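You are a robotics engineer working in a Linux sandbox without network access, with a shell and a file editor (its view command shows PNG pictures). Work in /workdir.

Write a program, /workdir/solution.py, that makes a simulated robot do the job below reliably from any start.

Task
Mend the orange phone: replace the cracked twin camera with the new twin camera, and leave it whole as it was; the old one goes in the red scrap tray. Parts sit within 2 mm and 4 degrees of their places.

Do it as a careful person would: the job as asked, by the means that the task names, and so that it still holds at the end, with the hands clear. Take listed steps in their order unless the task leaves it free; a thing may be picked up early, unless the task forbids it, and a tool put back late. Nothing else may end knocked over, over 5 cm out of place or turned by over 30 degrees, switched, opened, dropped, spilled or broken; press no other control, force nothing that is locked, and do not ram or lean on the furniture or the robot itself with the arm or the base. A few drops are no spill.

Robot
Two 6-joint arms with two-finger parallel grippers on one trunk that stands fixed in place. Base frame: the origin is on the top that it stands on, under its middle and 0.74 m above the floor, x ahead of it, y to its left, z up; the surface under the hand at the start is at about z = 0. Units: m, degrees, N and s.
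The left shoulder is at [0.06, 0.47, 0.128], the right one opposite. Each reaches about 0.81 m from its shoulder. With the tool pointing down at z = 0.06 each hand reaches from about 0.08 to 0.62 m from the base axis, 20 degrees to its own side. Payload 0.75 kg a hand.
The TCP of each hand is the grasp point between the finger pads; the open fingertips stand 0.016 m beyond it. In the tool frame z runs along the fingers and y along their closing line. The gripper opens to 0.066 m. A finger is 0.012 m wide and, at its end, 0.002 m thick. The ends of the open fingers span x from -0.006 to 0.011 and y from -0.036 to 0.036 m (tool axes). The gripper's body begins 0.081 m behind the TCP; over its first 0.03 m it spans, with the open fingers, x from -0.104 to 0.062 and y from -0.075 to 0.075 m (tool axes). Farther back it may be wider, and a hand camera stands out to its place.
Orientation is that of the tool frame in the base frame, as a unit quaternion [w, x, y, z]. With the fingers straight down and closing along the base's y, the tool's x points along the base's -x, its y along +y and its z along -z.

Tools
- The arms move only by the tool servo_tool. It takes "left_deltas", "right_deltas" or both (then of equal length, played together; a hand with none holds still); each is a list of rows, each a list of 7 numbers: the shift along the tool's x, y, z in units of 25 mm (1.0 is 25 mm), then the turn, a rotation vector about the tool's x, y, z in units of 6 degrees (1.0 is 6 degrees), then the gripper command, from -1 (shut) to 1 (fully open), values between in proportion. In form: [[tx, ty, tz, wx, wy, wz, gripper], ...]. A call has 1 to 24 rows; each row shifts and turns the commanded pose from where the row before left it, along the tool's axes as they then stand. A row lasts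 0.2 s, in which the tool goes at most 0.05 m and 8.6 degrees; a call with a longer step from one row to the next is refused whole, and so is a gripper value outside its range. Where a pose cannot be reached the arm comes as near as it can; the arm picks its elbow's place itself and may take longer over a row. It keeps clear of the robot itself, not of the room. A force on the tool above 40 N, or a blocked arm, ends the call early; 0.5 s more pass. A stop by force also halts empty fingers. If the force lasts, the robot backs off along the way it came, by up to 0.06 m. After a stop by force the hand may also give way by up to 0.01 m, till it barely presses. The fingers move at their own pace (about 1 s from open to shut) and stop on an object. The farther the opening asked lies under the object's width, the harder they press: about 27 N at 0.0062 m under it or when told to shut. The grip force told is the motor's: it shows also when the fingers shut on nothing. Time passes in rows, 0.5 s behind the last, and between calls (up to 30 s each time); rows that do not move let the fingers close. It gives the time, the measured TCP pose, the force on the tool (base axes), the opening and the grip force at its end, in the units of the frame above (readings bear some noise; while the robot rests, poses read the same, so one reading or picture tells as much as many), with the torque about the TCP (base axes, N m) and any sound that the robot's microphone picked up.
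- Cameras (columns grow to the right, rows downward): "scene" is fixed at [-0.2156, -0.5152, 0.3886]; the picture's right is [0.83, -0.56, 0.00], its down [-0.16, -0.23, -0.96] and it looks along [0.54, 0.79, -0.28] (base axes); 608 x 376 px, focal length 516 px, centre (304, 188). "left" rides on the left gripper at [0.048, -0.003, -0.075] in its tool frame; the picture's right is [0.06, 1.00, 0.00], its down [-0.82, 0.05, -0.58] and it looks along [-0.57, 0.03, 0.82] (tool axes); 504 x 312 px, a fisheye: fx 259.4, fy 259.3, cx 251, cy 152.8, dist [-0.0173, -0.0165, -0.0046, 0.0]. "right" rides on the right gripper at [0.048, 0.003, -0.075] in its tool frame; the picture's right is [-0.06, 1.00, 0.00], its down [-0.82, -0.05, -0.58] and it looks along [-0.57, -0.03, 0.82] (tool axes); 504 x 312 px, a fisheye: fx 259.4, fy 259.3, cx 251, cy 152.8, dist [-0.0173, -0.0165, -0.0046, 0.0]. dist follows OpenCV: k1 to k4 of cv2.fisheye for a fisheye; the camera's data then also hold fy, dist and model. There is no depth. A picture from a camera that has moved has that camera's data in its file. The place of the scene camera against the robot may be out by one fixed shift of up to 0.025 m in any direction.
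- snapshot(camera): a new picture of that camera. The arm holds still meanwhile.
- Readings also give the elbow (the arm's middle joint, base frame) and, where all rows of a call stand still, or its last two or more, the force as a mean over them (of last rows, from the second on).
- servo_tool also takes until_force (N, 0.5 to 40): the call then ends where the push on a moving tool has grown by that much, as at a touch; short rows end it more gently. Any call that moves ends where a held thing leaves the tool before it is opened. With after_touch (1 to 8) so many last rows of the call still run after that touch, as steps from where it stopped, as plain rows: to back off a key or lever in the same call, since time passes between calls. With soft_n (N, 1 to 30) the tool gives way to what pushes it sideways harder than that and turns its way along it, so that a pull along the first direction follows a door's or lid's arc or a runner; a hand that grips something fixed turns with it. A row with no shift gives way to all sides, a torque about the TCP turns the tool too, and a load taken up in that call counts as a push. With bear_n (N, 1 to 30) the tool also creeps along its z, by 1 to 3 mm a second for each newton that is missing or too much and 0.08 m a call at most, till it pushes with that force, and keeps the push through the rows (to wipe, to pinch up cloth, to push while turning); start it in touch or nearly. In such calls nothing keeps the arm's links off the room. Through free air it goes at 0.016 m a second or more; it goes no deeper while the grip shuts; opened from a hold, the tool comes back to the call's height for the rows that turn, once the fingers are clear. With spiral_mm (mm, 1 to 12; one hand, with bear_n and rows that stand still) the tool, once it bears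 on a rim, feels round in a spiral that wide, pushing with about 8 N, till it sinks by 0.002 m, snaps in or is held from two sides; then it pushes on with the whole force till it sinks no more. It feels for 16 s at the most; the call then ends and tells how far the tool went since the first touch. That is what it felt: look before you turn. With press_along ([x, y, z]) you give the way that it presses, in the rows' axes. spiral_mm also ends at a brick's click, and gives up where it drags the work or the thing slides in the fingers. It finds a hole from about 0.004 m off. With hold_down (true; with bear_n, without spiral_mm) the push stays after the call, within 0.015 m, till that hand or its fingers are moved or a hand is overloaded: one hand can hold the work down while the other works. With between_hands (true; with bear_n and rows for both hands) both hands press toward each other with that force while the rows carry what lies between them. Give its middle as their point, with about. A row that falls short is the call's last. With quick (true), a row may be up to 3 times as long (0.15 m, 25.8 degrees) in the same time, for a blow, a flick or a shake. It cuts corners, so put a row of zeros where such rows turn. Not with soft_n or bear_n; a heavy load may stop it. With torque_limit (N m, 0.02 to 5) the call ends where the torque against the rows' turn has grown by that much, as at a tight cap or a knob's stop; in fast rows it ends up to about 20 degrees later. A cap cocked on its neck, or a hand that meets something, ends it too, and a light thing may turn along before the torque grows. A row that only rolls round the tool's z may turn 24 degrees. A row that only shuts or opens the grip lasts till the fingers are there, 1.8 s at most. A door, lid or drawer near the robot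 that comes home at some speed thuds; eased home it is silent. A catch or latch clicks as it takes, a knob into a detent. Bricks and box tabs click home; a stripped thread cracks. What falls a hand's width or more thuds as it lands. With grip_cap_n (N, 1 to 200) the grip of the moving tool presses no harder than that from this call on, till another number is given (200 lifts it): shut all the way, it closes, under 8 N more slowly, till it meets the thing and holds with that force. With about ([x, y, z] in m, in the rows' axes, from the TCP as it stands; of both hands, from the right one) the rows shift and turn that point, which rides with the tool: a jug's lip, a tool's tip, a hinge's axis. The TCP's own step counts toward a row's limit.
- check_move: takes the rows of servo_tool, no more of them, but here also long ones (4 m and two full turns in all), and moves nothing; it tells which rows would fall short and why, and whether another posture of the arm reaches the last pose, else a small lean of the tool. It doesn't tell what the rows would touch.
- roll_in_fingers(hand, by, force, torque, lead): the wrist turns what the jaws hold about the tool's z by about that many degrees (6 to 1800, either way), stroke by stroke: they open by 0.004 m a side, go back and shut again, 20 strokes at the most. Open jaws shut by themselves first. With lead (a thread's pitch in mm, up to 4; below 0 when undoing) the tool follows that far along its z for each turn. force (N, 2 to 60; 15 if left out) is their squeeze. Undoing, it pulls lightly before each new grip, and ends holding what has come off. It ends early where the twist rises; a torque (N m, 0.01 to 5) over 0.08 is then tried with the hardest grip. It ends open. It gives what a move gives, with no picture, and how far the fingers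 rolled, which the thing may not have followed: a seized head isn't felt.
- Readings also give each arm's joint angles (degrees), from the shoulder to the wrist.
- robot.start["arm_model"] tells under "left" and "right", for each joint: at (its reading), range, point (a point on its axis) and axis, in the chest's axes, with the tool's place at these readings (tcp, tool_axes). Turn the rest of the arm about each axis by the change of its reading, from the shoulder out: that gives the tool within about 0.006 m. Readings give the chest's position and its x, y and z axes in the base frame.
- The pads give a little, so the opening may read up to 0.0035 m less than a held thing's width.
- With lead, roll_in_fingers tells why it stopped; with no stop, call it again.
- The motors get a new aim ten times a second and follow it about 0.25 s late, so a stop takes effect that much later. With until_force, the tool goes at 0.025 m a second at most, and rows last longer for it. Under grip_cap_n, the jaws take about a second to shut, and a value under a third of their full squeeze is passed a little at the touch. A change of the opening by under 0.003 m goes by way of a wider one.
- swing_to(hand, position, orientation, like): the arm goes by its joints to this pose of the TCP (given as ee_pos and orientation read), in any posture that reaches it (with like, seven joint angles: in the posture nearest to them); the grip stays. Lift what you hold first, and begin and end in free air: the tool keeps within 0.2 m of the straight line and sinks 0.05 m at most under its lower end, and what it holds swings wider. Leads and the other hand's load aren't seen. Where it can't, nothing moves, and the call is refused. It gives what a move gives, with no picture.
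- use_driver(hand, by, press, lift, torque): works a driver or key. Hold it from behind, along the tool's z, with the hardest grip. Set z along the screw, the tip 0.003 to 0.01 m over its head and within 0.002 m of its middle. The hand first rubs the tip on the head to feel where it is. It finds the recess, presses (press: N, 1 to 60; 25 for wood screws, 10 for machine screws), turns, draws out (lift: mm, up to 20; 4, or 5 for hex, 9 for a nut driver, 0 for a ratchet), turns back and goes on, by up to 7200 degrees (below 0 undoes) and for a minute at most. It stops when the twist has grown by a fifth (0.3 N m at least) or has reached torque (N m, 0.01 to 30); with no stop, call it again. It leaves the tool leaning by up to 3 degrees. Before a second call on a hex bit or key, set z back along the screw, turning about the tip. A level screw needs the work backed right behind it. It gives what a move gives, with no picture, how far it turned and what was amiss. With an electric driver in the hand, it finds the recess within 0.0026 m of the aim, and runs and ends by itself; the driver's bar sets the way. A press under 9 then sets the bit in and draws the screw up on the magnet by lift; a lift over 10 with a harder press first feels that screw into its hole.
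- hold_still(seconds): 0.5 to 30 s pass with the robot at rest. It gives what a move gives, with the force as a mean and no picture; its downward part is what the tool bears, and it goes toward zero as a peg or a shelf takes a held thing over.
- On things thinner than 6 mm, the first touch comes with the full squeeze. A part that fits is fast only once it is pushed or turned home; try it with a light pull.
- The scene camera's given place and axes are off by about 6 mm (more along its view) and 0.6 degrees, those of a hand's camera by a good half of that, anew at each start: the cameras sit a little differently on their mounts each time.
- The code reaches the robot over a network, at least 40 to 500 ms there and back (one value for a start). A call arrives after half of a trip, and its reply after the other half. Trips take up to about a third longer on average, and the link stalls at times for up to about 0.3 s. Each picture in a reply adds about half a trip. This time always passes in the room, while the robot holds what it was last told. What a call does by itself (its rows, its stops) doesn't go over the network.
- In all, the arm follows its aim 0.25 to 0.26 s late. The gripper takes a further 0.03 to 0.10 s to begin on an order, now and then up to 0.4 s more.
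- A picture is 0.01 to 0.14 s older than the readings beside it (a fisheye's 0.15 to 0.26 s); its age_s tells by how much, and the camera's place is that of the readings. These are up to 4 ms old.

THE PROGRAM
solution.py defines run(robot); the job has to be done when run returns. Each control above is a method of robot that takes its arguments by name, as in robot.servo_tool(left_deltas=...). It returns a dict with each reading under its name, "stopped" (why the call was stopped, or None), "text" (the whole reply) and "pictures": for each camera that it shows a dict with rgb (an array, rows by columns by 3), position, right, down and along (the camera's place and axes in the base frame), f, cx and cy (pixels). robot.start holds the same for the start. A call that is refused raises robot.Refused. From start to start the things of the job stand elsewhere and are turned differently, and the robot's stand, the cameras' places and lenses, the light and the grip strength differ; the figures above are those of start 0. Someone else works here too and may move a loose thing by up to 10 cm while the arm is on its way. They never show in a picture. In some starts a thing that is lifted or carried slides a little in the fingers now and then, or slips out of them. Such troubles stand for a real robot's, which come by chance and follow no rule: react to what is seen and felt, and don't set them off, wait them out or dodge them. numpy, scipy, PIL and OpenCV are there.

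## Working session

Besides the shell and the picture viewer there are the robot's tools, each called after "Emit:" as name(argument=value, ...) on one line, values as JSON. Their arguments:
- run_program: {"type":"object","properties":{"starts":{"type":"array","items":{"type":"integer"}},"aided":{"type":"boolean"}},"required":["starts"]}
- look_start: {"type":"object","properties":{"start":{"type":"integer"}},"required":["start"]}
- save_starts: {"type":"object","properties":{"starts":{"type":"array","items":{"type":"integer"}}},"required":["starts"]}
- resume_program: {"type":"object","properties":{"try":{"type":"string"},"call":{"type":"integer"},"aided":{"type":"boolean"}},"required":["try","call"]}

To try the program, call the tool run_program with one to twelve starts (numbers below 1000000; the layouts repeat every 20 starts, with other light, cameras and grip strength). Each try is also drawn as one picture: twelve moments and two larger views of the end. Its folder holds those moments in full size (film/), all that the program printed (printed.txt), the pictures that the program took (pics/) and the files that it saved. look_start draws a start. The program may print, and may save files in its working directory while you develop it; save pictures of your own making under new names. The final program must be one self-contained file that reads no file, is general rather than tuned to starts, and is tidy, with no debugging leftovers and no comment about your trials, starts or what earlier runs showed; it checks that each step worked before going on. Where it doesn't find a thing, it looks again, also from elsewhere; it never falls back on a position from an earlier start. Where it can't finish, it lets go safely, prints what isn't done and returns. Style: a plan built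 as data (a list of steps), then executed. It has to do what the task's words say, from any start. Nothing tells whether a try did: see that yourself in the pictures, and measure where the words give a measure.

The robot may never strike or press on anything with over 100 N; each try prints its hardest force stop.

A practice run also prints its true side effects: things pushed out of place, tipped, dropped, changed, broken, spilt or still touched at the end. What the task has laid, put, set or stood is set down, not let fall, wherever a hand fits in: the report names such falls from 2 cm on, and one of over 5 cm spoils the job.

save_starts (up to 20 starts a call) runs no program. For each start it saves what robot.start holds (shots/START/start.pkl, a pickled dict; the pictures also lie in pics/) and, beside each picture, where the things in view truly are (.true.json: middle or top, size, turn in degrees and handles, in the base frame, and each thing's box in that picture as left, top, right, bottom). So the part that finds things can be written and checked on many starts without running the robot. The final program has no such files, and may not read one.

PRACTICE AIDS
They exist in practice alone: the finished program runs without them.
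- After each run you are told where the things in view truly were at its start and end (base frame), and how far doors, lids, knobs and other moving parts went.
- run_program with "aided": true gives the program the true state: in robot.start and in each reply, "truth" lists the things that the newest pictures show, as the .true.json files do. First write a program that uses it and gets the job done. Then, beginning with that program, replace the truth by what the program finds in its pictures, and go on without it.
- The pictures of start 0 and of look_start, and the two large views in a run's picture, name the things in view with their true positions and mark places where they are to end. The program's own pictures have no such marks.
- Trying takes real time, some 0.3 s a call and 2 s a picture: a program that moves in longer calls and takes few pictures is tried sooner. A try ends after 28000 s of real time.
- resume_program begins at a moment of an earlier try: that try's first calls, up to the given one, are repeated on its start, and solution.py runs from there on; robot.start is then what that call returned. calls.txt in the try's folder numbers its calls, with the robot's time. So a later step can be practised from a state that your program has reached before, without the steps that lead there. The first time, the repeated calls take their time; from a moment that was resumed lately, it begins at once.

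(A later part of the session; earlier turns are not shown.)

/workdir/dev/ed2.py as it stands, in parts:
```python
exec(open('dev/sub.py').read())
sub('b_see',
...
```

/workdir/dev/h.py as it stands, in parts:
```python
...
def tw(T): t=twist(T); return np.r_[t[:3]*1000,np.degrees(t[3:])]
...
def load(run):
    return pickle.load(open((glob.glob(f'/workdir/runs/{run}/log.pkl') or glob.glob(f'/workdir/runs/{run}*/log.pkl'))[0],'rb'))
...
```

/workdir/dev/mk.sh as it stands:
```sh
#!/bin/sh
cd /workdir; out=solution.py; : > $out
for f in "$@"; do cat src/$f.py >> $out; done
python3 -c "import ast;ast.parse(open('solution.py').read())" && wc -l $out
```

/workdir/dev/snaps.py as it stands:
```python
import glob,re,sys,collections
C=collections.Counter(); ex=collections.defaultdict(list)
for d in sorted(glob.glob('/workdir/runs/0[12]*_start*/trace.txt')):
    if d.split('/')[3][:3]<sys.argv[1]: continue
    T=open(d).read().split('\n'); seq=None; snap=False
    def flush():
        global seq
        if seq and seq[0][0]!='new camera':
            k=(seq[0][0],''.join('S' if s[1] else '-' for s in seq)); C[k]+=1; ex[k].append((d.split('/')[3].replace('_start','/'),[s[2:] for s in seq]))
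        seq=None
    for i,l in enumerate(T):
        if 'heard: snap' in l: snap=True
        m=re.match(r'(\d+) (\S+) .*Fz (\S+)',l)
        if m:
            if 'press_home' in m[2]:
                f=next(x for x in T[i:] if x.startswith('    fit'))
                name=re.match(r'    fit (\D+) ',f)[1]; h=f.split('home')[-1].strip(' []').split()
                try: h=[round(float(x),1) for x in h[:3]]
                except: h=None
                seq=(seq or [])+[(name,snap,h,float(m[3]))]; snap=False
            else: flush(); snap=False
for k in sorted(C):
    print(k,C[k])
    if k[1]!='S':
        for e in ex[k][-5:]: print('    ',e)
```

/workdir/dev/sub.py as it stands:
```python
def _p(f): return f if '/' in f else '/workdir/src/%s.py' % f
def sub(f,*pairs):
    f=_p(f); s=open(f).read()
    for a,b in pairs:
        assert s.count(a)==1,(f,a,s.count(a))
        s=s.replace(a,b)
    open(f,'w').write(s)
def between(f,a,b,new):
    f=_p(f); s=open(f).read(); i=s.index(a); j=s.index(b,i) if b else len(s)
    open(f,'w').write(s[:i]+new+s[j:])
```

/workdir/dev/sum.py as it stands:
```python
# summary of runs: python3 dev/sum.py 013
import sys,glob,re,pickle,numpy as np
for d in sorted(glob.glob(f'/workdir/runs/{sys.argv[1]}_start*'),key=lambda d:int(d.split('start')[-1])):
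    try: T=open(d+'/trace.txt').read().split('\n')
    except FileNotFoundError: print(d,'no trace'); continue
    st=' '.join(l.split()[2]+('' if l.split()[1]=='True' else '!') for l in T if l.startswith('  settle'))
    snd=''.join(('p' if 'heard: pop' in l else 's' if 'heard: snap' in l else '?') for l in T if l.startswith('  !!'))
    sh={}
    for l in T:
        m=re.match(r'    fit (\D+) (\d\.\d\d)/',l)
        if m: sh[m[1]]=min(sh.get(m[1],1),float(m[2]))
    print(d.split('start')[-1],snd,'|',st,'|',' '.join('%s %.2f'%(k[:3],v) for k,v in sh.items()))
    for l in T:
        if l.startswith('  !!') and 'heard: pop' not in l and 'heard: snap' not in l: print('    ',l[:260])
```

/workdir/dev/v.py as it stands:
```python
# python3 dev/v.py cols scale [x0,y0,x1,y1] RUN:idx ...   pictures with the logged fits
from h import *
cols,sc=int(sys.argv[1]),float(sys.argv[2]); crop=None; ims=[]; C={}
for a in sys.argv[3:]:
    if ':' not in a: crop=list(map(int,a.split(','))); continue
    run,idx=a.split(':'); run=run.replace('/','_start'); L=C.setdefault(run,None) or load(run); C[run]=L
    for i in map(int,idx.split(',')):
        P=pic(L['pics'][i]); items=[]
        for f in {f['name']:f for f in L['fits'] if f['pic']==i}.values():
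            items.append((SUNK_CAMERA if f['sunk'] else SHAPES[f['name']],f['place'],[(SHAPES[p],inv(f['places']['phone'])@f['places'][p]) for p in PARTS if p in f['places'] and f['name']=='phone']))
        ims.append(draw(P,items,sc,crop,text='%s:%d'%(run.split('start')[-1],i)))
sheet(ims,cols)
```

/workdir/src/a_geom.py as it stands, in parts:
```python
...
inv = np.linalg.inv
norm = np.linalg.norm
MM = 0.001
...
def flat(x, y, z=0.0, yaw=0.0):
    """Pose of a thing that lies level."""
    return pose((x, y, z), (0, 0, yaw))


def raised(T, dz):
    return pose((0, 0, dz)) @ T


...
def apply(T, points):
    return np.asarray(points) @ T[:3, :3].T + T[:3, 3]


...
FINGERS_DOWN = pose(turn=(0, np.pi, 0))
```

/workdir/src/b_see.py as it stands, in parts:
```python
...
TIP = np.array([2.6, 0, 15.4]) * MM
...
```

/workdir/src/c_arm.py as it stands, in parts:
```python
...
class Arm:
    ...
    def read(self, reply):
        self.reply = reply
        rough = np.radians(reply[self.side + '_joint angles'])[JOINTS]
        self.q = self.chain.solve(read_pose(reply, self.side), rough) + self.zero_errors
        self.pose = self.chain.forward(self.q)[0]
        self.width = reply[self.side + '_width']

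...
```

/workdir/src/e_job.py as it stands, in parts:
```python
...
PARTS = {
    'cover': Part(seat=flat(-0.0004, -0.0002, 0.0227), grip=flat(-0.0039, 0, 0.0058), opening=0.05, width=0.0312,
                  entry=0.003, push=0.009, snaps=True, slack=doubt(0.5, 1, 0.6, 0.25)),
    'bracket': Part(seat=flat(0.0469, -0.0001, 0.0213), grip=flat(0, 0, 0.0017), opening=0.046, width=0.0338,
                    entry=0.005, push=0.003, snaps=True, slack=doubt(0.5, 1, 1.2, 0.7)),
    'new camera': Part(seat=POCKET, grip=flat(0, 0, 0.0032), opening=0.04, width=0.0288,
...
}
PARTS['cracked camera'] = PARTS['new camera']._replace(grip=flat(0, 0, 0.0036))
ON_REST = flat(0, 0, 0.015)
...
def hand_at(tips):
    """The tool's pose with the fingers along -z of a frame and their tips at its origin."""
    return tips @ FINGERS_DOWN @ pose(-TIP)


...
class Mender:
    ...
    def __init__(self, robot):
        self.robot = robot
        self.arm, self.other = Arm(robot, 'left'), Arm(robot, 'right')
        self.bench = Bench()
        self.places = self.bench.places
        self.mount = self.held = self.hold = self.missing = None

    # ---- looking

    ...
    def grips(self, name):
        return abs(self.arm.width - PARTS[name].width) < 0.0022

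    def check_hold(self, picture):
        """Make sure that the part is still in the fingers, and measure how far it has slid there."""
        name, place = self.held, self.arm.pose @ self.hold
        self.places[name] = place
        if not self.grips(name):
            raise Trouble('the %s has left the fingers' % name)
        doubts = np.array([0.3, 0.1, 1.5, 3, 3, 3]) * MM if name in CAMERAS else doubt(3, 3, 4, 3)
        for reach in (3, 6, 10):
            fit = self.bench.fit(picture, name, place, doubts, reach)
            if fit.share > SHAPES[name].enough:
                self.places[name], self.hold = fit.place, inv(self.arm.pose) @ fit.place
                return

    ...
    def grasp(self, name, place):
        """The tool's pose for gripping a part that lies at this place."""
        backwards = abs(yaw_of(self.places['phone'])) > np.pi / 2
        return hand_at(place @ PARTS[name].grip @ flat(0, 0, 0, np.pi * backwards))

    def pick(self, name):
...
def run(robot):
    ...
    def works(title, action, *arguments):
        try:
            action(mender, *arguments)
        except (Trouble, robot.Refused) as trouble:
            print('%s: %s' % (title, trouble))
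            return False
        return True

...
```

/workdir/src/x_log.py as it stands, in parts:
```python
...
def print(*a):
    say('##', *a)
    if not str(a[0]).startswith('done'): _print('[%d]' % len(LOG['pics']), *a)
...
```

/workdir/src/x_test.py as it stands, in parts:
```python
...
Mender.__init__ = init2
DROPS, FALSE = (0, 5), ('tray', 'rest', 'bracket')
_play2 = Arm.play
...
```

View /workdir/dev/a.png

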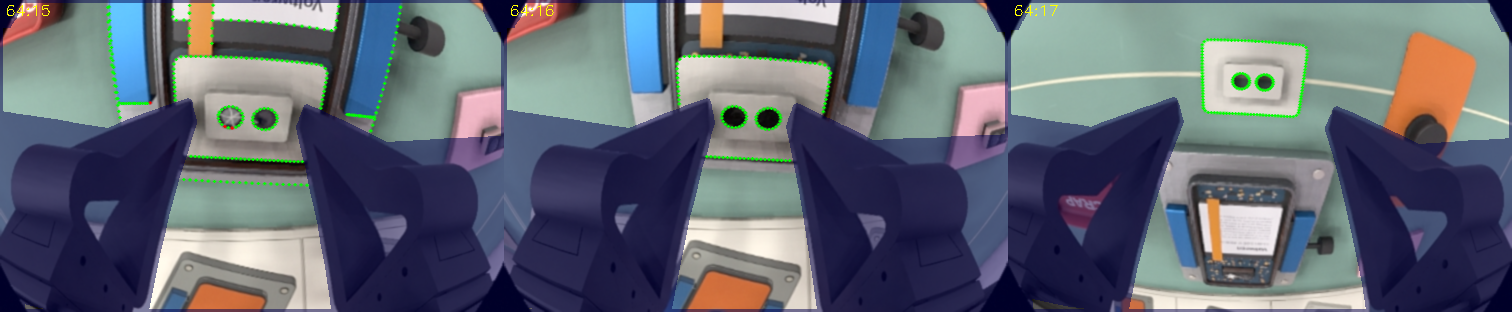

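Emit:
run_program(starts=[74,75,76,77,78,79,80,81,82,83,84,85], aided=true)

```text
start 74: the program ran to its end; ended at 209 s after 166 calls; force stops 0; side effects: none; picture: runs/029_start74/film.png
truly, at the start (base frame, m): new twin camera middle [0.169, 0.218, 0.019], turned -123.0 degrees; orange phone cover middle [0.35, 0.2, 0.031], turned -90.0 degrees; cracked twin camera middle [0.397, 0.2, 0.022], turned -90.0 degrees; scrap top [0.31, 0.045, 0.004], turned -90.0 degrees; slim battery middle [0.27, -0.547, 0.018], turned -90.0 degrees; keypad phone leaflet middle [0.609, -0.42, 0.133], turned -90.0 degrees; rear parts board middle [0.35, -0.605, 0.008], turned -90.0 degrees; logic board middle [0.395, -0.282, 0.017], turned -90.0 degrees; small display middle [0.27, -0.282, 0.017], turned -90.0 degrees; front parts board middle [0.35, -0.235, 0.008], turned -90.0 degrees; front shell middle [0.395, -0.188, 0.019], turned -90.0 degrees; rubber keypad middle [0.27, -0.188, 0.017], turned -90.0 degrees; camera rest middle [0.169, 0.218, 0.008], turned -123.0 degrees
truly, at the end (base frame, m): new twin camera middle [0.397, 0.2, 0.022], turned -90.0 degrees; camera bracket middle [0.397, 0.2, 0.024], turned -90.0 degrees; orange phone cover middle [0.35, 0.2, 0.031], turned -90.0 degrees; cracked twin camera middle [0.309, 0.046, 0.008], turned -90.0 degrees; scrap top [0.31, 0.043, 0.004], turned -90.0 degrees; camera rest middle [0.169, 0.218, 0.008], turned -123.0 degrees; red scrap tray middle [0.31, 0.043, 0.011], turned -90.0 degrees; small display middle [0.27, -0.282, 0.017], turned -90.0 degrees; logic board middle [0.395, -0.282, 0.017], turned -90.0 degrees; slim battery middle [0.27, -0.547, 0.018], turned -90.0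 degrees; front parts board middle [0.35, -0.235, 0.008], turned -90.0 degrees; keypad phone leaflet middle [0.609, -0.42, 0.133], turned -90.0 degrees; rubber keypad middle [0.27, -0.188, 0.017], turned -90.0 degrees; front shell middle [0.395, -0.188, 0.019], turned -90.0 degrees; rear parts board middle [0.35, -0.605, 0.008], turned -90.0 degrees; camera leaflet middle [0.604, 0.133, 0.133], turned -87.0 degrees
pics 53 calls 112 time 209.0

start 75: the program ran to its end; ended at 216 s after 155 calls; force stops 0; side effects: none; picture: runs/029_start75/film.png
truly, at the start (base frame, m): new twin camera middle [0.187, 0.128, 0.019], turned -54.0 degrees; orange phone cover middle [0.35, 0.1, 0.031], turned -90.0 degrees; cracked twin camera middle [0.397, 0.1, 0.022], turned -90.0 degrees; scrap top [0.31, -0.055, 0.004], turned -90.0 degrees; red scrap tray middle [0.31, -0.055, 0.011], turned -90.0 degrees; camera leaflet middle [0.587, 0.19, 0.133], turned -97.0 degrees; camera rest middle [0.187, 0.128, 0.008], turned -54.0 degrees; front shell middle [0.395, -0.288, 0.019], turned -90.0 degrees; rubber keypad middle [0.27, -0.288, 0.017], turned -90.0 degrees; front parts board middle [0.35, -0.335, 0.008], turned -90.0 degrees; logic board middle [0.395, -0.382, 0.017], turned -90.0 degrees; small display middle [0.27, -0.382, 0.017], turned -90.0 degrees
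truly, at the end (base frame, m): new twin camera middle [0.397, 0.1, 0.022], turned -90.0 degrees; camera bracket middle [0.397, 0.1, 0.024], turned -90.0 degrees; orange phone cover middle [0.35, 0.1, 0.031], turned -90.0 degrees; cracked twin camera middle [0.303, -0.039, 0.008], turned -90.0 degrees; scrap top [0.31, -0.055, 0.004], turned -90.0 degrees; camera rest middle [0.187, 0.128, 0.008], turned -54.0 degrees; small display middle [0.27, -0.382, 0.017], turned -90.0 degrees; logic board middle [0.395, -0.382, 0.017], turned -90.0 degrees; front parts board middle [0.35, -0.335, 0.008], turned -90.0 degrees; rubber keypad middle [0.27, -0.288, 0.017], turned -90.0 degrees; front shell middle [0.395, -0.288, 0.019], turned -90.0 degrees; red scrap tray middle [0.31, -0.055, 0.011], turned -90.0 degrees; camera leaflet middle [0.587, 0.19, 0.133], turned -97.0 degrees; keypad phone leaflet middle [0.609, -0.52, 0.133], turned -90.0 degrees; slim battery middle [0.27, -0.647, 0.018], turned -90.0 degrees; rear parts board middle [0.35, -0.705, 0.008], turned -90.0 degrees
pics 51 calls 103 time 215.7

start 76: the program ran to its end; ended at 208 s after 165 calls; force stops 0; side effects: none; picture: runs/029_start76/film.png
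truly, at the start (base frame, m): new twin camera middle [0.253, 0.215, 0.019], turned -72.0 degrees; orange phone cover middle [0.35, 0.1, 0.031], turned -90.0 degrees; cracked twin camera middle [0.397, 0.1, 0.022], turned -90.0 degrees; scrap top [0.31, -0.055, 0.004], turned -90.0 degrees; red scrap tray middle [0.31, -0.055, 0.011], turned -90.0 degrees; front shell middle [0.395, -0.288, 0.019], turned -90.0 degrees; rubber keypad middle [0.27, -0.288, 0.017], turned -90.0 degrees; camera rest middle [0.253, 0.215, 0.008], turned -72.0 degrees; front parts board middle [0.35, -0.335, 0.008], turned -90.0 degrees; camera leaflet middle [0.607, 0.13, 0.133], turned -92.0 degrees; logic board middle [0.395, -0.382, 0.017], turned -90.0 degrees; small display middle [0.27, -0.382, 0.017], turned -90.0 degrees
truly, at the end (base frame, m): new twin camera middle [0.397, 0.1, 0.022], turned -90.0 degrees; camera bracket middle [0.397, 0.1, 0.024], turned -90.0 degrees; orange phone cover middle [0.35, 0.1, 0.031], turned -90.0 degrees; cracked twin camera middle [0.303, -0.039, 0.008], turned -90.0 degrees; scrap top [0.31, -0.055, 0.004], turned -90.0 degrees; camera rest middle [0.253, 0.215, 0.008], turned -72.0 degrees; small display middle [0.27, -0.382, 0.017], turned -90.0 degrees; logic board middle [0.395, -0.382, 0.017], turned -90.0 degrees; front parts board middle [0.35, -0.335, 0.008], turned -90.0 degrees; rubber keypad middle [0.27, -0.288, 0.017], turned -90.0 degrees; front shell middle [0.395, -0.288, 0.019], turned -90.0 degrees; red scrap tray middle [0.31, -0.055, 0.011], turned -90.0 degrees; keypad phone leaflet middle [0.609, -0.52, 0.133], turned -90.0 degrees; slim battery middle [0.27, -0.647, 0.018], turned -90.0 degrees; camera leaflet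 middle [0.607, 0.13, 0.133], turned -92.0 degrees; rear parts board middle [0.35, -0.705, 0.008], turned -90.0 degrees
pics 51 calls 113 time 208.0

start 77: the program ran to its end; ended at 206 s after 155 calls; force stops 0; side effects: none; picture: runs/029_start77/film.png
truly, at the start (base frame, m): new twin camera middle [0.303, 0.275, 0.019], turned -83.0 degrees; orange phone cover middle [0.35, 0.15, 0.031], turned -90.0 degrees; cracked twin camera middle [0.397, 0.15, 0.022], turned -90.0 degrees; scrap top [0.31, -0.005, 0.004], turned -90.0 degrees; logic board middle [0.395, -0.332, 0.017], turned -90.0 degrees; keypad phone leaflet middle [0.609, -0.47, 0.133], turned -90.0 degrees; slim battery middle [0.27, -0.597, 0.018], turned -90.0 degrees; small display middle [0.27, -0.332, 0.017], turned -90.0 degrees; front parts board middle [0.35, -0.285, 0.008], turned -90.0 degrees; rear parts board middle [0.35, -0.655, 0.008], turned -90.0 degrees; front shell middle [0.395, -0.238, 0.019], turned -90.0 degrees; camera rest middle [0.303, 0.275, 0.008], turned -83.0 degrees; rubber keypad middle [0.27, -0.238, 0.017], turned -90.0 degrees; camera leaflet middle [0.578, 0.065, 0.133], turned -100.0 degrees
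truly, at the end (base frame, m): new twin camera middle [0.397, 0.15, 0.022], turned -90.0 degrees; camera bracket middle [0.397, 0.15, 0.024], turned -91.0 degrees; orange phone cover middle [0.35, 0.15, 0.031], turned -90.0 degrees; cracked twin camera middle [0.309, -0.004, 0.008], turned -90.0 degrees; scrap top [0.31, -0.005, 0.004], turned -90.0 degrees; camera rest middle [0.303, 0.275, 0.008], turned -83.0 degrees; small display middle [0.27, -0.332, 0.017], turned -90.0 degrees; logic board middle [0.395, -0.332, 0.017], turned -90.0 degrees; front parts board middle [0.35, -0.285, 0.008], turned -90.0 degrees; red scrap tray middle [0.31, -0.005, 0.011], turned -90.0 degrees; rubber keypad middle [0.27, -0.238, 0.017], turned -90.0 degrees; front shell middle [0.395, -0.238, 0.019], turned -90.0 degrees; slim battery middle [0.27, -0.597, 0.018], turned -90.0 degrees; keypad phone leaflet middle [0.609, -0.47, 0.133], turned -90.0 degrees; camera leaflet middle [0.578, 0.065, 0.133], turned -100.0 degrees; rear parts board middle [0.35, -0.655, 0.008], turned -90.0 degrees
pics 52 calls 102 time 205.7

start 78: the program ran to its end; ended at 254 s after 215 calls; force stops 0; side effects: none; picture: runs/029_start78/film.png
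truly, at the start (base frame, m): new twin camera middle [0.323, 0.323, 0.019], turned -112.0 degrees; orange phone cover middle [0.35, 0.2, 0.031], turned -90.0 degrees; cracked twin camera middle [0.397, 0.2, 0.022], turned -90.0 degrees; scrap top [0.31, 0.045, 0.004], turned -90.0 degrees; slim battery middle [0.27, -0.547, 0.018], turned -90.0 degrees; keypad phone leaflet middle [0.609, -0.42, 0.133], turned -90.0 degrees; rear parts board middle [0.35, -0.605, 0.008], turned -90.0 degrees; logic board middle [0.395, -0.282, 0.017], turned -90.0 degrees; small display middle [0.27, -0.282, 0.017], turned -90.0 degrees; front parts board middle [0.35, -0.235, 0.008], turned -90.0 degrees; camera rest middle [0.323, 0.323, 0.008], turned -112.0 degrees; front shell middle [0.395, -0.188, 0.019], turned -90.0 degrees; rubber keypad middle [0.27, -0.188, 0.017], turned -90.0 degrees; camera leaflet middle [0.597, 0.118, 0.133], turned -82.0 degrees
truly, at the end (base frame, m): new twin camera middle [0.397, 0.2, 0.022], turned -90.0 degrees; camera bracket middle [0.397, 0.2, 0.024], turned -90.0 degrees; orange phone cover middle [0.35, 0.2, 0.031], turned -90.0 degrees; cracked twin camera middle [0.309, 0.045, 0.008], turned -90.0 degrees; scrap top [0.31, 0.045, 0.004], turned -90.0 degrees; camera rest middle [0.323, 0.323, 0.008], turned -112.0 degrees; red scrap tray middle [0.31, 0.045, 0.011], turned -90.0 degrees; small display middle [0.27, -0.282, 0.017], turned -90.0 degrees; logic board middle [0.395, -0.282, 0.017], turned -90.0 degrees; slim battery middle [0.27, -0.547, 0.018], turned -90.0 degrees; front parts board middle [0.35, -0.235, 0.008], turned -90.0 degrees; keypad phone leaflet middle [0.609, -0.42, 0.133], turned -90.0 degrees; rubber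 keypad middle [0.27, -0.188, 0.017], turned -90.0 degrees; rear parts board middle [0.35, -0.605, 0.008], turned -90.0 degrees; front shell middle [0.395, -0.188, 0.019], turned -90.0 degrees; camera leaflet middle [0.597, 0.118, 0.133], turned -82.0 degrees
[23] put the cracked camera in the scrap tray: the fingers read 33.9 mm on the cracked camera
[43] put the bracket back: stopped in row 5 (left hand): the held thing left the tool; the commanded pose is now the measured one
pics 70 calls 144 time 253.5

start 79: the program ran to its end; ended at 233 s after 190 calls; force stops 0; side effects: none; picture: runs/029_start79/film.png
truly, at the start (base frame, m): new twin camera middle [0.39, 0.288, 0.019], turned -113.0 degrees; orange phone cover middle [0.35, 0.15, 0.031], turned -90.0 degrees; cracked twin camera middle [0.397, 0.15, 0.022], turned -90.0 degrees; scrap top [0.31, -0.005, 0.004], turned -90.0 degrees; red scrap tray middle [0.31, -0.005, 0.011], turned -90.0 degrees; rubber keypad middle [0.27, -0.238, 0.017], turned -90.0 degrees; front shell middle [0.395, -0.238, 0.019], turned -90.0 degrees; camera rest middle [0.39, 0.288, 0.008], turned -113.0 degrees; front parts board middle [0.35, -0.285, 0.008], turned -90.0 degrees; small display middle [0.27, -0.332, 0.017], turned -90.0 degrees; camera leaflet middle [0.602, 0.192, 0.133], turned -87.0 degrees; logic board middle [0.395, -0.332, 0.017], turned -90.0 degrees
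truly, at the end (base frame, m): new twin camera middle [0.397, 0.15, 0.022], turned -90.0 degrees; camera bracket middle [0.397, 0.15, 0.024], turned -90.0 degrees; orange phone cover middle [0.35, 0.15, 0.031], turned -90.0 degrees; cracked twin camera middle [0.31, -0.003, 0.008], turned -90.0 degrees; scrap top [0.31, -0.005, 0.004], turned -90.0 degrees; camera rest middle [0.39, 0.288, 0.008], turned -113.0 degrees; small display middle [0.27, -0.332, 0.017], turned -90.0 degrees; logic board middle [0.395, -0.332, 0.017], turned -90.0 degrees; front parts board middle [0.35, -0.285, 0.008], turned -90.0 degrees; rubber keypad middle [0.27, -0.238, 0.017], turned -90.0 degrees; red scrap tray middle [0.31, -0.005, 0.011], turned -90.0 degrees; front shell middle [0.395, -0.238, 0.019], turned -90.0 degrees; slim battery middle [0.27, -0.597, 0.018], turned -90.0 degrees; keypad phone leaflet middle [0.609, -0.47, 0.133], turned -90.0 degrees; camera leaflet middle [0.602, 0.192, 0.133], turned -87.0 degrees; rear parts board middle [0.35, -0.655, 0.008], turned -90.0 degrees
pics 54 calls 135 time 233.4

start 80: the program ran to its end; ended at 212 s after 158 calls; force stops 0; side effects: none; picture: runs/029_start80/film.png
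truly, at the start (base frame, m): new twin camera middle [0.19, 0.245, 0.019], turned -65.0 degrees; orange phone cover middle [0.35, 0.1, 0.031], turned -90.0 degrees; cracked twin camera middle [0.397, 0.1, 0.022], turned -90.0 degrees; scrap top [0.31, -0.055, 0.004], turned -90.0 degrees; red scrap tray middle [0.31, -0.055, 0.011], turned -90.0 degrees; camera leaflet middle [0.576, 0.083, 0.133], turned -89.0 degrees; front shell middle [0.395, -0.288, 0.019], turned -90.0 degrees; rubber keypad middle [0.27, -0.288, 0.017], turned -90.0 degrees; camera rest middle [0.19, 0.245, 0.008], turned -65.0 degrees; front parts board middle [0.35, -0.335, 0.008], turned -90.0 degrees; logic board middle [0.395, -0.382, 0.017], turned -90.0 degrees; small display middle [0.27, -0.382, 0.017], turned -90.0 degrees
truly, at the end (base frame, m): new twin camera middle [0.397, 0.1, 0.022], turned -90.0 degrees; camera bracket middle [0.397, 0.1, 0.024], turned -90.0 degrees; orange phone cover middle [0.35, 0.1, 0.031], turned -90.0 degrees; cracked twin camera middle [0.302, -0.038, 0.008], turned -90.0 degrees; scrap top [0.31, -0.055, 0.004], turned -90.0 degrees; camera rest middle [0.19, 0.245, 0.008], turned -65.0 degrees; small display middle [0.27, -0.382, 0.017], turned -90.0 degrees; logic board middle [0.395, -0.382, 0.017], turned -90.0 degrees; front parts board middle [0.35, -0.335, 0.008], turned -90.0 degrees; rubber keypad middle [0.27, -0.288, 0.017], turned -90.0 degrees; front shell middle [0.395, -0.288, 0.019], turned -90.0 degrees; red scrap tray middle [0.31, -0.055, 0.011], turned -90.0 degrees; keypad phone leaflet middle [0.609, -0.52, 0.133], turned -90.0 degrees; slim battery middle [0.27, -0.647, 0.018], turned -90.0 degrees; camera leaflet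 middle [0.576, 0.083, 0.133], turned -89.0 degrees; rear parts board middle [0.35, -0.705, 0.008], turned -90.0 degrees
pics 51 calls 106 time 211.8

start 81: the program ran to its end; ended at 274 s after 188 calls; force stops 0; side effects: none; picture: runs/029_start81/film.png
truly, at the start (base frame, m): new twin camera middle [0.18, 0.142, 0.019], turned -86.0 degrees; orange phone cover middle [0.35, 0.1, 0.031], turned -90.0 degrees; cracked twin camera middle [0.397, 0.1, 0.022], turned -90.0 degrees; scrap top [0.31, -0.055, 0.004], turned -90.0 degrees; red scrap tray middle [0.31, -0.055, 0.011], turned -90.0 degrees; camera leaflet middle [0.554, 0.094, 0.133], turned -93.0 degrees; front shell middle [0.395, -0.288, 0.019], turned -90.0 degrees; camera rest middle [0.18, 0.142, 0.008], turned -86.0 degrees; rubber keypad middle [0.27, -0.288, 0.017], turned -90.0 degrees; front parts board middle [0.35, -0.335, 0.008], turned -90.0 degrees; logic board middle [0.395, -0.382, 0.017], turned -90.0 degrees; small display middle [0.27, -0.382, 0.017], turned -90.0 degrees
truly, at the end (base frame, m): new twin camera middle [0.397, 0.1, 0.022], turned -90.0 degrees; camera bracket middle [0.397, 0.1, 0.024], turned -90.0 degrees; orange phone cover middle [0.35, 0.1, 0.031], turned -90.0 degrees; cracked twin camera middle [0.302, -0.038, 0.008], turned -90.0 degrees; scrap top [0.31, -0.055, 0.004], turned -90.0 degrees; camera rest middle [0.18, 0.142, 0.008], turned -86.0 degrees; small display middle [0.27, -0.382, 0.017], turned -90.0 degrees; logic board middle [0.395, -0.382, 0.017], turned -90.0 degrees; front parts board middle [0.35, -0.335, 0.008], turned -90.0 degrees; rubber keypad middle [0.27, -0.288, 0.017], turned -90.0 degrees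; front shell middle [0.395, -0.288, 0.019], turned -90.0 degrees; camera leaflet middle [0.554, 0.094, 0.133], turned -93.0 degrees; red scrap tray middle [0.31, -0.055, 0.011], turned -90.0 degrees; keypad phone leaflet middle [0.609, -0.52, 0.133], turned -90.0 degrees; slim battery middle [0.27, -0.647, 0.018], turned -90.0 degrees; rear parts board middle [0.35, -0.705, 0.008], turned -90.0 degrees
pics 52 calls 135 time 273.7

start 82: the program ran to its end; ended at 209 s after 165 calls; force stops 0; side effects: none; picture: runs/029_start82/film.png
truly, at the start (base frame, m): new twin camera middle [0.374, 0.226, 0.019], turned -118.0 degrees; orange phone cover middle [0.35, 0.1, 0.031], turned -90.0 degrees; cracked twin camera middle [0.397, 0.1, 0.022], turned -90.0 degrees; scrap top [0.31, -0.055, 0.004], turned -90.0 degrees; red scrap tray middle [0.31, -0.055, 0.011], turned -90.0 degrees; camera rest middle [0.374, 0.226, 0.008], turned -118.0 degrees; rubber keypad middle [0.27, -0.288, 0.017], turned -90.0 degrees; front shell middle [0.395, -0.288, 0.019], turned -90.0 degrees; camera leaflet middle [0.596, 0.084, 0.133], turned -97.0 degrees; front parts board middle [0.35, -0.335, 0.008], turned -90.0 degrees; small display middle [0.27, -0.382, 0.017], turned -90.0 degrees; logic board middle [0.395, -0.382, 0.017], turned -90.0 degrees
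truly, at the end (base frame, m): new twin camera middle [0.397, 0.1, 0.022], turned -90.0 degrees; camera bracket middle [0.397, 0.1, 0.024], turned -90.0 degrees; orange phone cover middle [0.35, 0.1, 0.031], turned -90.0 degrees; cracked twin camera middle [0.303, -0.041, 0.008], turned -90.0 degrees; scrap top [0.31, -0.058, 0.004], turned -90.0 degrees; camera rest middle [0.374, 0.226, 0.008], turned -118.0 degrees; small display middle [0.27, -0.382, 0.017], turned -90.0 degrees; logic board middle [0.395, -0.382, 0.017], turned -90.0 degrees; front parts board middle [0.35, -0.335, 0.008], turned -90.0 degrees; rubber keypad middle [0.27, -0.288, 0.017], turned -90.0 degrees; front shell middle [0.395, -0.288, 0.019], turned -90.0 degrees; red scrap tray middle [0.31, -0.058, 0.011], turned -90.0 degrees; keypad phone leaflet middle [0.609, -0.52, 0.133], turned -90.0 degrees; slim battery middle [0.27, -0.647, 0.018], turned -90.0 degrees; camera leaflet middle [0.596, 0.084, 0.133], turned -97.0 degrees; rear parts board middle [0.35, -0.705, 0.008], turned -90.0 degrees
pics 53 calls 111 time 209.4

start 83: the program ran to its end; ended at 291 s after 187 calls; force stops 0; side effects: none; picture: runs/029_start83/film.png
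truly, at the start (base frame, m): new twin camera middle [0.167, 0.175, 0.019], turned -54.0 degrees; orange phone cover middle [0.35, 0.1, 0.031], turned -90.0 degrees; cracked twin camera middle [0.397, 0.1, 0.022], turned -90.0 degrees; scrap top [0.31, -0.055, 0.004], turned -90.0 degrees; red scrap tray middle [0.31, -0.055, 0.011], turned -90.0 degrees; camera rest middle [0.167, 0.175, 0.008], turned -54.0 degrees; rubber keypad middle [0.27, -0.288, 0.017], turned -90.0 degrees; camera leaflet middle [0.61, 0.093, 0.133], turned -92.0 degrees; front shell middle [0.395, -0.288, 0.019], turned -90.0 degrees; front parts board middle [0.35, -0.335, 0.008], turned -90.0 degrees; small display middle [0.27, -0.382, 0.017], turned -90.0 degrees; logic board middle [0.395, -0.382, 0.017], turned -90.0 degrees
truly, at the end (base frame, m): new twin camera middle [0.397, 0.1, 0.022], turned -90.0 degrees; camera bracket middle [0.397, 0.1, 0.024], turned -90.0 degrees; orange phone cover middle [0.35, 0.1, 0.031], turned -90.0 degrees; cracked twin camera middle [0.303, -0.038, 0.008], turned -90.0 degrees; scrap top [0.31, -0.055, 0.004], turned -90.0 degrees; camera rest middle [0.167, 0.175, 0.008], turned -54.0 degrees; small display middle [0.27, -0.382, 0.017], turned -90.0 degrees; logic board middle [0.395, -0.382, 0.017], turned -90.0 degrees; front parts board middle [0.35, -0.335, 0.008], turned -90.0 degrees; rubber keypad middle [0.27, -0.288, 0.017], turned -90.0 degrees; front shell middle [0.395, -0.288, 0.019], turned -90.0 degrees; red scrap tray middle [0.31, -0.055, 0.011], turned -90.0 degrees; keypad phone leaflet middle [0.609, -0.52, 0.133], turned -90.0 degrees; slim battery middle [0.27, -0.647, 0.018], turned -90.0 degrees; camera leaflet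 middle [0.61, 0.093, 0.133], turned -92.0 degrees; rear parts board middle [0.35, -0.705, 0.008], turned -90.0 degrees
pics 55 calls 131 time 290.6

start 84: the program ran to its end; ended at 258 s after 178 calls; force stops 0; side effects: none; picture: runs/029_start84/film.png
truly, at the start (base frame, m): new twin camera middle [0.398, 0.281, 0.019], turned -72.0 degrees; orange phone cover middle [0.35, 0.1, 0.031], turned -90.0 degrees; cracked twin camera middle [0.397, 0.1, 0.022], turned -90.0 degrees; scrap top [0.31, -0.055, 0.004], turned -90.0 degrees; red scrap tray middle [0.31, -0.055, 0.011], turned -90.0 degrees; camera rest middle [0.398, 0.281, 0.008], turned -72.0 degrees; front shell middle [0.395, -0.288, 0.019], turned -90.0 degrees; rubber keypad middle [0.27, -0.288, 0.017], turned -90.0 degrees; camera leaflet middle [0.597, 0.087, 0.133], turned -84.0 degrees; front parts board middle [0.35, -0.335, 0.008], turned -90.0 degrees; logic board middle [0.395, -0.382, 0.017], turned -90.0 degrees; small display middle [0.27, -0.382, 0.017], turned -90.0 degrees
truly, at the end (base frame, m): new twin camera middle [0.397, 0.1, 0.022], turned -90.0 degrees; camera bracket middle [0.397, 0.1, 0.024], turned -90.0 degrees; orange phone cover middle [0.35, 0.1, 0.031], turned -90.0 degrees; cracked twin camera middle [0.303, -0.039, 0.008], turned -90.0 degrees; scrap top [0.31, -0.055, 0.004], turned -90.0 degrees; small display middle [0.27, -0.382, 0.017], turned -90.0 degrees; logic board middle [0.395, -0.382, 0.017], turned -90.0 degrees; camera rest middle [0.398, 0.281, 0.008], turned -72.0 degrees; front parts board middle [0.35, -0.335, 0.008], turned -90.0 degrees; rubber keypad middle [0.27, -0.288, 0.017], turned -90.0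 degrees; front shell middle [0.395, -0.288, 0.019], turned -90.0 degrees; red scrap tray middle [0.31, -0.055, 0.011], turned -90.0 degrees; keypad phone leaflet middle [0.609, -0.52, 0.133], turned -90.0 degrees; slim battery middle [0.27, -0.647, 0.018], turned -90.0 degrees; camera leaflet middle [0.597, 0.087, 0.133], turned -84.0 degrees; rear parts board middle [0.35, -0.705, 0.008], turned -90.0 degrees
pics 54 calls 123 time 257.9

start 85: the program ran to its end; ended at 242 s after 203 calls; force stops 0; side effects: none; picture: runs/029_start85/film.png
truly, at the start (base frame, m): new twin camera middle [0.369, 0.282, 0.019], turned -71.0 degrees; orange phone cover middle [0.35, 0.1, 0.031], turned -90.0 degrees; cracked twin camera middle [0.397, 0.1, 0.022], turned -90.0 degrees; scrap top [0.31, -0.055, 0.004], turned -90.0 degrees; red scrap tray middle [0.31, -0.055, 0.011], turned -90.0 degrees; camera rest middle [0.369, 0.282, 0.008], turned -71.0 degrees; rubber keypad middle [0.27, -0.288, 0.017], turned -90.0 degrees; front shell middle [0.395, -0.288, 0.019], turned -90.0 degrees; camera leaflet middle [0.572, 0.196, 0.133], turned -83.0 degrees; front parts board middle [0.35, -0.335, 0.008], turned -90.0 degrees; small display middle [0.27, -0.382, 0.017], turned -90.0 degrees; logic board middle [0.395, -0.382, 0.017], turned -90.0 degrees
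truly, at the end (base frame, m): new twin camera middle [0.397, 0.1, 0.022], turned -90.0 degrees; camera bracket middle [0.397, 0.1, 0.024], turned -90.0 degrees; orange phone cover middle [0.35, 0.1, 0.031], turned -90.0 degrees; cracked twin camera middle [0.303, -0.039, 0.008], turned -90.0 degrees; scrap top [0.31, -0.055, 0.004], turned -90.0 degrees; camera rest middle [0.369, 0.282, 0.008], turned -71.0 degrees; small display middle [0.27, -0.382, 0.017], turned -90.0 degrees; logic board middle [0.395, -0.382, 0.017], turned -90.0 degrees; front parts board middle [0.35, -0.335, 0.008], turned -90.0 degrees; rubber keypad middle [0.27, -0.288, 0.017], turned -90.0 degrees; front shell middle [0.395, -0.288, 0.019], turned -90.0 degrees; camera leaflet middle [0.572, 0.196, 0.133], turned -83.0 degrees; red scrap tray middle [0.31, -0.055, 0.011], turned -90.0 degrees; keypad phone leaflet middle [0.609, -0.52, 0.133], turned -90.0 degrees; slim battery middle [0.27, -0.647, 0.018], turned -90.0 degrees; rear parts board middle [0.35, -0.705, 0.008], turned -90.0 degrees
pics 55 calls 147 time 241.6
```

```bash
cd /workdir; python3 dev/sum.py 029 | cut -c1-120 | grep -v "^  "; python3 dev/snaps.py 028 | cut -c1-160; for r in 027_start72 029_start74 029_start82; do echo == $r; grep -B9 "truth red scrap" runs/$r/trace.txt | grep -v "fit phone\|settle\|truth scrap" | cut -c1-120 | tail -9; done
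```

```text
74 ppss | 1 2 1 3 0 0 0 4 2 3 1 7 2 2 0 2 3 | pho 0.93 cov 0.99 bra 0.99 cra 0.55 tra 1.00 res 0.98 new 0.48
75 ppss | 0 0 0 1 0 1 0 4 1 0 1 5 0 10 1 | pho 0.91 cov 0.99 bra 0.91 cra 0.67 tra 1.00 res 0.99 new 0.66
76 ppss | 0 0 0 2 3 10 0 5 5 1 2 1 0 0 5 | pho 0.91 cov 0.99 bra 0.97 cra 0.59 tra 0.98 res 0.99 new 0.58
77 ppss | 1 0 1 0 0 4 2 1 3 0 0 2 1 1 7 0 | pho 0.92 cov 0.95 bra 0.92 cra 0.59 tra 1.00 res 0.99 new 0.50
78 pp?pss | 0 2 0 1 0 0 0 2 5 0 9 4 0 0 0 2 1 1 4 3 0 4 2 0 | pho 0.90 cov 0.98 bra 0.00 cra 0.62 tra 1.00 res 0.98 new 
79 ppss | 0 3 3 4 4 0 1 1 7 2 1 1 11 1 1 2 6 8 | pho 0.90 cov 0.97 bra 0.88 cra 0.52 tra 1.00 res 0.99 new 0.48
80 ppss | 0 2 0 0 0 5 0 2 5 0 1 9 0 0 3 | pho 0.91 cov 1.00 bra 0.98 cra 0.62 tra 1.00 res 0.99 new 0.49
81 ppss | 2 1 2 12 0 14 0 2 2 0 2 2 0 0 1 16 | pho 0.88 cov 0.99 bra 0.86 cra 0.66 tra 1.00 res 0.98 new 0.55
82 ppss | 3 5 1 2 3 1 2 1 3 3 1 0 2 0 0 3 2 | pho 0.88 cov 0.99 bra 0.89 cra 0.50 tra 1.00 res 0.98 new 0.67
83 ppss | 1 3 0 1 0 4 4 0 2 5 0 4 5 2 0 19 0 | pho 0.91 cov 0.99 bra 0.91 cra 0.55 tra 1.00 res 0.98 new 0.53
84 ppss | 0 0 0 1 2 4 1 6 9 2 1 1 2 0 4 6 2 3 | pho 0.87 cov 0.98 bra 0.96 cra 0.67 tra 1.00 res 0.99 new 0.52
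85 ppss | 2 4 2 0 0 3 1 2 2 0 1 3 3 3 5 1 4 24! 8 | pho 0.89 cov 1.00 bra 0.98 cra 0.63 tra 1.00 res 1.00 new 0.53
('bracket', '---') 1
     ('029/78', [([0.0, -0.7, 1.8], 0.2), ([0.5, 0.1, 1.0], 12.3), ([-0.1, 0.1, 0.1], 11.8)])
('bracket', 'S') 14
('cover', 'S') 14
== 027_start72
    truth cracked twin camera [348, 98, 29] -90.0 1
    fit cracked camera 0.65/37 [ 0.16  0.    0.8   0.    0.02 -0.  ] home [ 1.36 -1.83  8.06 -0.88 -0.54  0.08]
23 scrap.approach t=128 tips [274.29 -25.44  38.91] w 28.9 Fz -3.0
    truth cracked twin camera [255, -34, 37] -90.0 1
    fit cracked camera 0.91/53 [ 0.26 -0.   -0.67 -0.02  0.05  0.03] 
    fit tray 1.00/51 [-0.33 -3.43  1.72 -0.25  0.08 -0.05] 
24 scrap.locate t=139 tips [272.3  -28.34  51.18] w 39.7 Fz -8.2
    truth cracked twin camera [254, -40, 8] -90.0 0
    truth red scrap tray [260, -58, 11] -90.0 0
== 029_start74
    truth cracked twin camera [398, 199, 26] -90.0 0
    fit cracked camera 0.55/31 [ 0.17 -0.    1.6   0.01  0.01 -0.01] home [ 0.59 -0.9   5.2  -0.41 -0.22  0.03]
22 scrap.approach t=98 tips [307.06  43.38  35.43] w 29.1 Fz -1.7
    truth cracked twin camera [310, 45, 35] -90.0 0
    fit cracked camera 1.00/57 [ 0.21  0.01 -0.96 -0.    0.04 -0.  ] 
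    fit tray 1.00/54 [ 0.64  0.23  0.65 -0.16  0.36  0.11] 
23 scrap.locate t=107 tips [306.25  45.94  51.03] w 40.0 Fz -8.2
    truth cracked twin camera [309, 46, 8] -90.0 0
    truth red scrap tray [310, 43, 11] -90.0 0
== 029_start82
    truth cracked twin camera [397, 100, 29] -90.0 1
    fit cracked camera 0.67/38 [ 0.18  0.    1.08 -0.    0.01 -0.  ] home [ 0.2  -0.24  7.8  -0.5  -0.23  0.07]
23 scrap.approach t=104 tips [308.92 -34.61  36.36] w 28.8 Fz -2.7
    truth cracked twin camera [305, -38, 34] -90.0 1
    fit cracked camera 1.00/57 [ 0.18  0.01 -0.54 -0.01  0.03  0.02] 
    fit tray 1.00/50 [-0.97  0.18  2.72 -0.23  0.33  0.34] 
24 scrap.locate t=112 tips [308.16 -35.77  50.63] w 39.9 Fz -8.3
    truth cracked twin camera [303, -41, 8] -90.0 0
    truth red scrap tray [310, -58, 11] -90.0 0
```

```bash
cd /workdir/dev; cat > griph.py <<'EOF'
from h import *
out=[]
for d in sorted(glob.glob('/workdir/runs/02[3-9]_start*')):
    L=pickle.load(open(d+'/log.pkl','rb')); P=L['pics']
    for i,e in enumerate(P[:-1]):
        if e['tag'].startswith('scrap.pick.measure') and not P[i+1]['tag'].startswith('scrap.pick.measure'):
            pl=P[i+1]['places']['phone']; tip=apply(inv(pl),apply(e['pose'],TIP)); ok=P[i+1]['held'] is not None
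            t=tw(inv(pl)@e['pose']@FINGERS_DOWN)
            if norm(tip[:2]-[.047,0])<.005: out.append((round(tip[2]*1000,2),round(t[3],1),round(t[4],1),e['reading'].get('left_wrist_force',[0,0,0])[2],ok,d[-11:-8]+'/'+d[-2:]))
print(len(out)); print([tuple(float(x) for x in o[:3])+o[4:] for o in sorted(out)[:12]]); print(np.percentile([o[0] for o in out],[0,10,50,90,100])); print([o for o in out if not o[4]])
EOF
python3 griph.py
```

```text
41
[(21.11, 0.0, -0.1, True, '029/74'), (21.12, -0.3, -0.0, False, '027/68'), (21.23, -0.1, -0.1, True, '027/73'), (21.23, 0.2, 0.1, True, '023/50'), (21.28, 0.2, 0.1, True, '029/80'), (21.32, -0.2, 0.2, True, '029/75'), (21.32, -0.1, 0.1, True, '023/54'), (21.38, -0.2, -0.2, True, '026/61'), (21.38, -0.1, 0.1, True, '027/64'), (21.39, -0.2, -0.0, True, '027/72'), (21.4, -0.0, 0.1, True, '029/84'), (21.4, 0.1, -0.3, True, '027/70')]
[21.11 21.28 21.62 21.99 22.12]
[(np.float64(21.12), np.float64(-0.3), np.float64(-0.0), 0, False, '027/68'), (np.float64(21.73), np.float64(-0.2), np.float64(0.1), 0, False, '029/78')]
```

```bash
cd /workdir; sed -n '/^20 /,/^27 /p' runs/029_start78/trace.txt | grep -v "fit phone" | cut -c1-130 | head -24; echo ...; sed -n '/^41 /,/^50 /p' runs/029_start78/trace.txt | grep -v "fit phone\|settle" | cut -c1-150; cd dev; python3 v.py 4 0.75 029/78:22,41,42,43,44,45,46,47
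```

```text
20 scrap.pick.approach t=83 tips [399.3  206.69  53.73] w 39.8 Fz -3.8
    fit cracked camera 0.75/66 [-0.29 -0.    0.01 -0.01 -0.    0.27] home [-0.29 -0.    0.01 -0.01 -0.    0.27]
  settle True 0
21 scrap.pick.measure t=85 tips [401.64 208.42  29.49] w 39.8 Fz 5.5
    fit cracked camera 0.69/61 [-0.35 -0.08  0.07  0.   -0.    0.2 ] home [-0.35 -0.08  0.07  0.   -0.    0.2 ]
  settle True 0
22 scrap.pick.measure t=87 tips [400.95 209.06  21.72] w 39.8 Fz 5.6
    fit cracked camera 0.69/61 [-0.3   0.03  0.06  0.01  0.01  0.2 ] home [-0.3   0.03  0.06  0.01  0.01  0.2 ]
## put the cracked camera in the scrap tray: the fingers read 33.9 mm on the cracked camera
23 scrap.pick.approach t=94 tips [401.26 209.18  51.58] w 39.8 Fz 4.4
    fit cracked camera 0.88/0 face [400.51 207.64  20.69   0.     0.     3.47]
  settle True 0
24 scrap.pick.measure t=96 tips [399.98 206.48  31.77] w 39.8 Fz 6.0
    fit cracked camera 0.70/62 [-0.33 -0.07  0.06  0.    0.    0.11] home [-0.33 -0.07  0.06  0.    0.    0.11]
  settle True 2
25 scrap.pick.measure t=99 tips [400.61 208.09  21.81] w 39.8 Fz -1.4
    fit cracked camera 0.69/61 [-0.31 -0.05  0.1   0.01  0.01  0.33] home [-0.31 -0.05  0.1   0.01  0.01  0.33]
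  settle True 5
26 scrap.pick.measure t=104 tips [401.5  207.55  22.62] w 39.8 Fz -3.3
    fit cracked camera 0.68/60 [-0.33 -0.03  0.06 -0.   -0.    0.22] home [-0.33 -0.03  0.06 -0.   -0.    0.22]
27 scrap.pick t=108 tips [402.41 207.41  27.7 ] w 28.8 Fz -6.8
...
41 seat.pick.measure t=163 tips [226.34  92.07   3.71] w 45.8 Fz 6.9
    fit bracket 1.00/117 [0.1  0.2  0.29 0.12 0.02 0.06] 
42 seat.pick t=166 tips [227.4   90.53  11.38] w 33.8 Fz -7.5
    truth camera bracket [220, 86, 11] -90.0 1
    fit bracket 1.00/112 [-0.32  0.35  0.4   0.24 -0.03  0.07] 
  !! seat.approach.travel.move {'stopped': 'stopped in row 5 (left hand): the held thing left the tool; the commanded pose is now the measured one', '
## put the bracket back: stopped in row 5 (left hand): the held thing left the tool; the commanded pose is now the measured one
43 seat.pick.approach t=174 tips [266.81 116.5   62.35] w 45.8 Fz -9.6
    truth camera bracket [243, 101, 3] -90.0 0
    fit bracket 0.00/13 [ 0.13 -2.42  3.02  0.94 -0.21 -0.27] 
    search bracket ('1.00/133', array([249.06, 106.48,   1.92,  -0.27,   0.46,   0.48]))
44 seat.pick.approach t=178 tips [247.13 104.31  53.19] w 45.8 Fz 6.3
    fit bracket 1.00/146 [-1.25 -0.59 -0.9  -0.06  0.25  0.19] 
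45 seat.pick.measure t=180 tips [248.41 105.64  12.88] w 45.8 Fz 6.3
    fit bracket 1.00/120 [ 1.46  0.84  0.68  0.2  -0.54 -0.26] 
46 seat.pick.measure t=184 tips [249.74 107.1    3.49] w 45.8 Fz -0.8
    truth camera bracket [242, 101, 3] -90.0 0
    fit bracket 1.00/119 [-1.06 -0.71  0.19 -0.15 -0.    0.22] 
47 seat.pick.measure t=185 tips [247.76 105.56   3.72] w 45.8 Fz -1.1
    fit bracket 1.00/117 [ 0.79  0.04  0.04  0.15 -0.19 -0.02] 
48 seat.pick.measure t=186 tips [248.58 106.18   3.76] w 45.8 Fz -1.4
    fit bracket 1.00/117 [-0.9  -0.25  0.06 -0.03  0.25  0.18] 
49 seat.pick t=189 tips [247.88 105.72   9.34] w 34.1 Fz -9.8
    truth camera bracket [241, 100, 9] -90.0 0
    fit bracket 1.00/112 [ 0.07  1.13  0.26  0.19 -0.36 -0.27] 
50 seat.approach t=194 tips [398.84 206.44  38.93] w 34.1 Fz -1.6
```

View /workdir/dev/a.png

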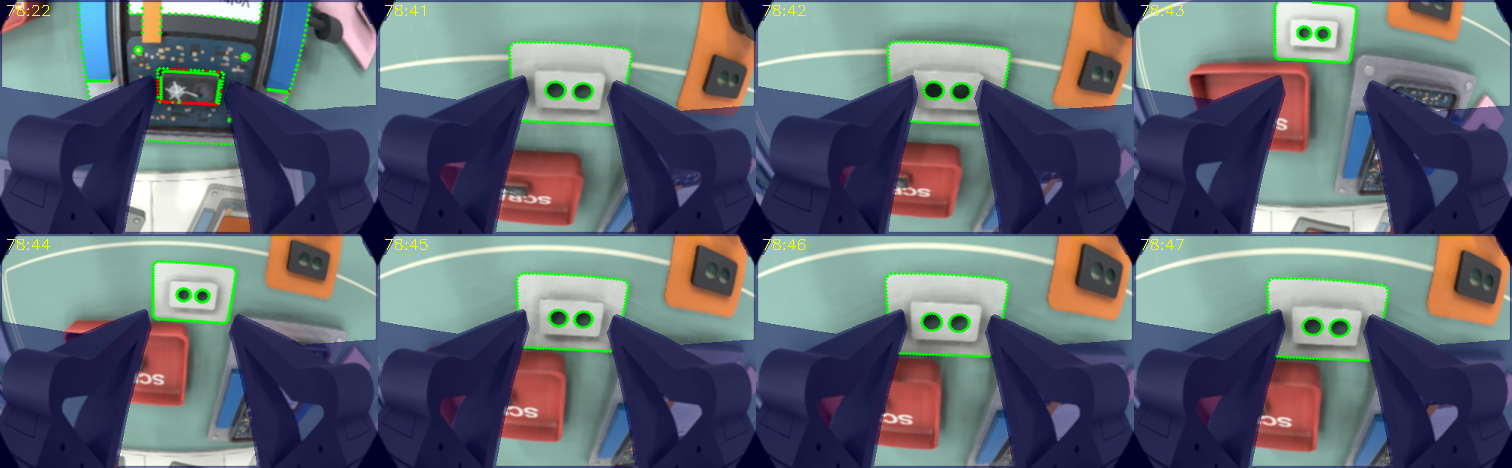

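```bash
cd /workdir; python3 - <<'EOF'
exec(open('dev/sub.py').read())
sub('e_job',
("_replace(grip=flat(0, 0, 0.0036))","_replace(grip=flat(0, 0, 0.0038))"),
("""        self.mount = self.held = self.hold = self.missing = None
""","""        self.mount = self.held = self.hold = self.missing = None
        self.grip_trims = dict.fromkeys(PARTS, 0.0)
"""),
("""        return hand_at(place @ PARTS[name].grip @ flat(0, 0, 0, np.pi * backwards))
""","""        return hand_at(place @ PARTS[name].grip @ flat(0, 0, self.grip_trims[name], np.pi * backwards))
"""),
("""        if not self.grips(name):
            self.places[name] = raised(self.places[name], 0.01)
""","""        if not self.grips(name):
            # Next time grip higher if the fingers caught on something, lower if they missed, and search afresh.
            trim = self.grip_trims[name] + 0.4 * MM * np.sign(arm.width - part.width)
            self.grip_trims[name] = np.clip(trim, -0.8 * MM, 0.8 * MM)
            self.places[name] = raised(self.places[name], 0.01)
"""),
("except (Trouble, robot.Refused) as trouble:","except (Trouble, robot.Refused, np.linalg.LinAlgError) as trouble:"))
sub('x_test',("DROPS, FALSE = (0, 5), ('tray', 'rest', 'bracket')","DROPS, FALSE = (1, 4), ('tray', 'rest', 'cover')"))
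EOF
dev/mk.sh a_geom b_see c_arm d_shapes e_job x_log x_test
```

```text
1320 solution.py
```

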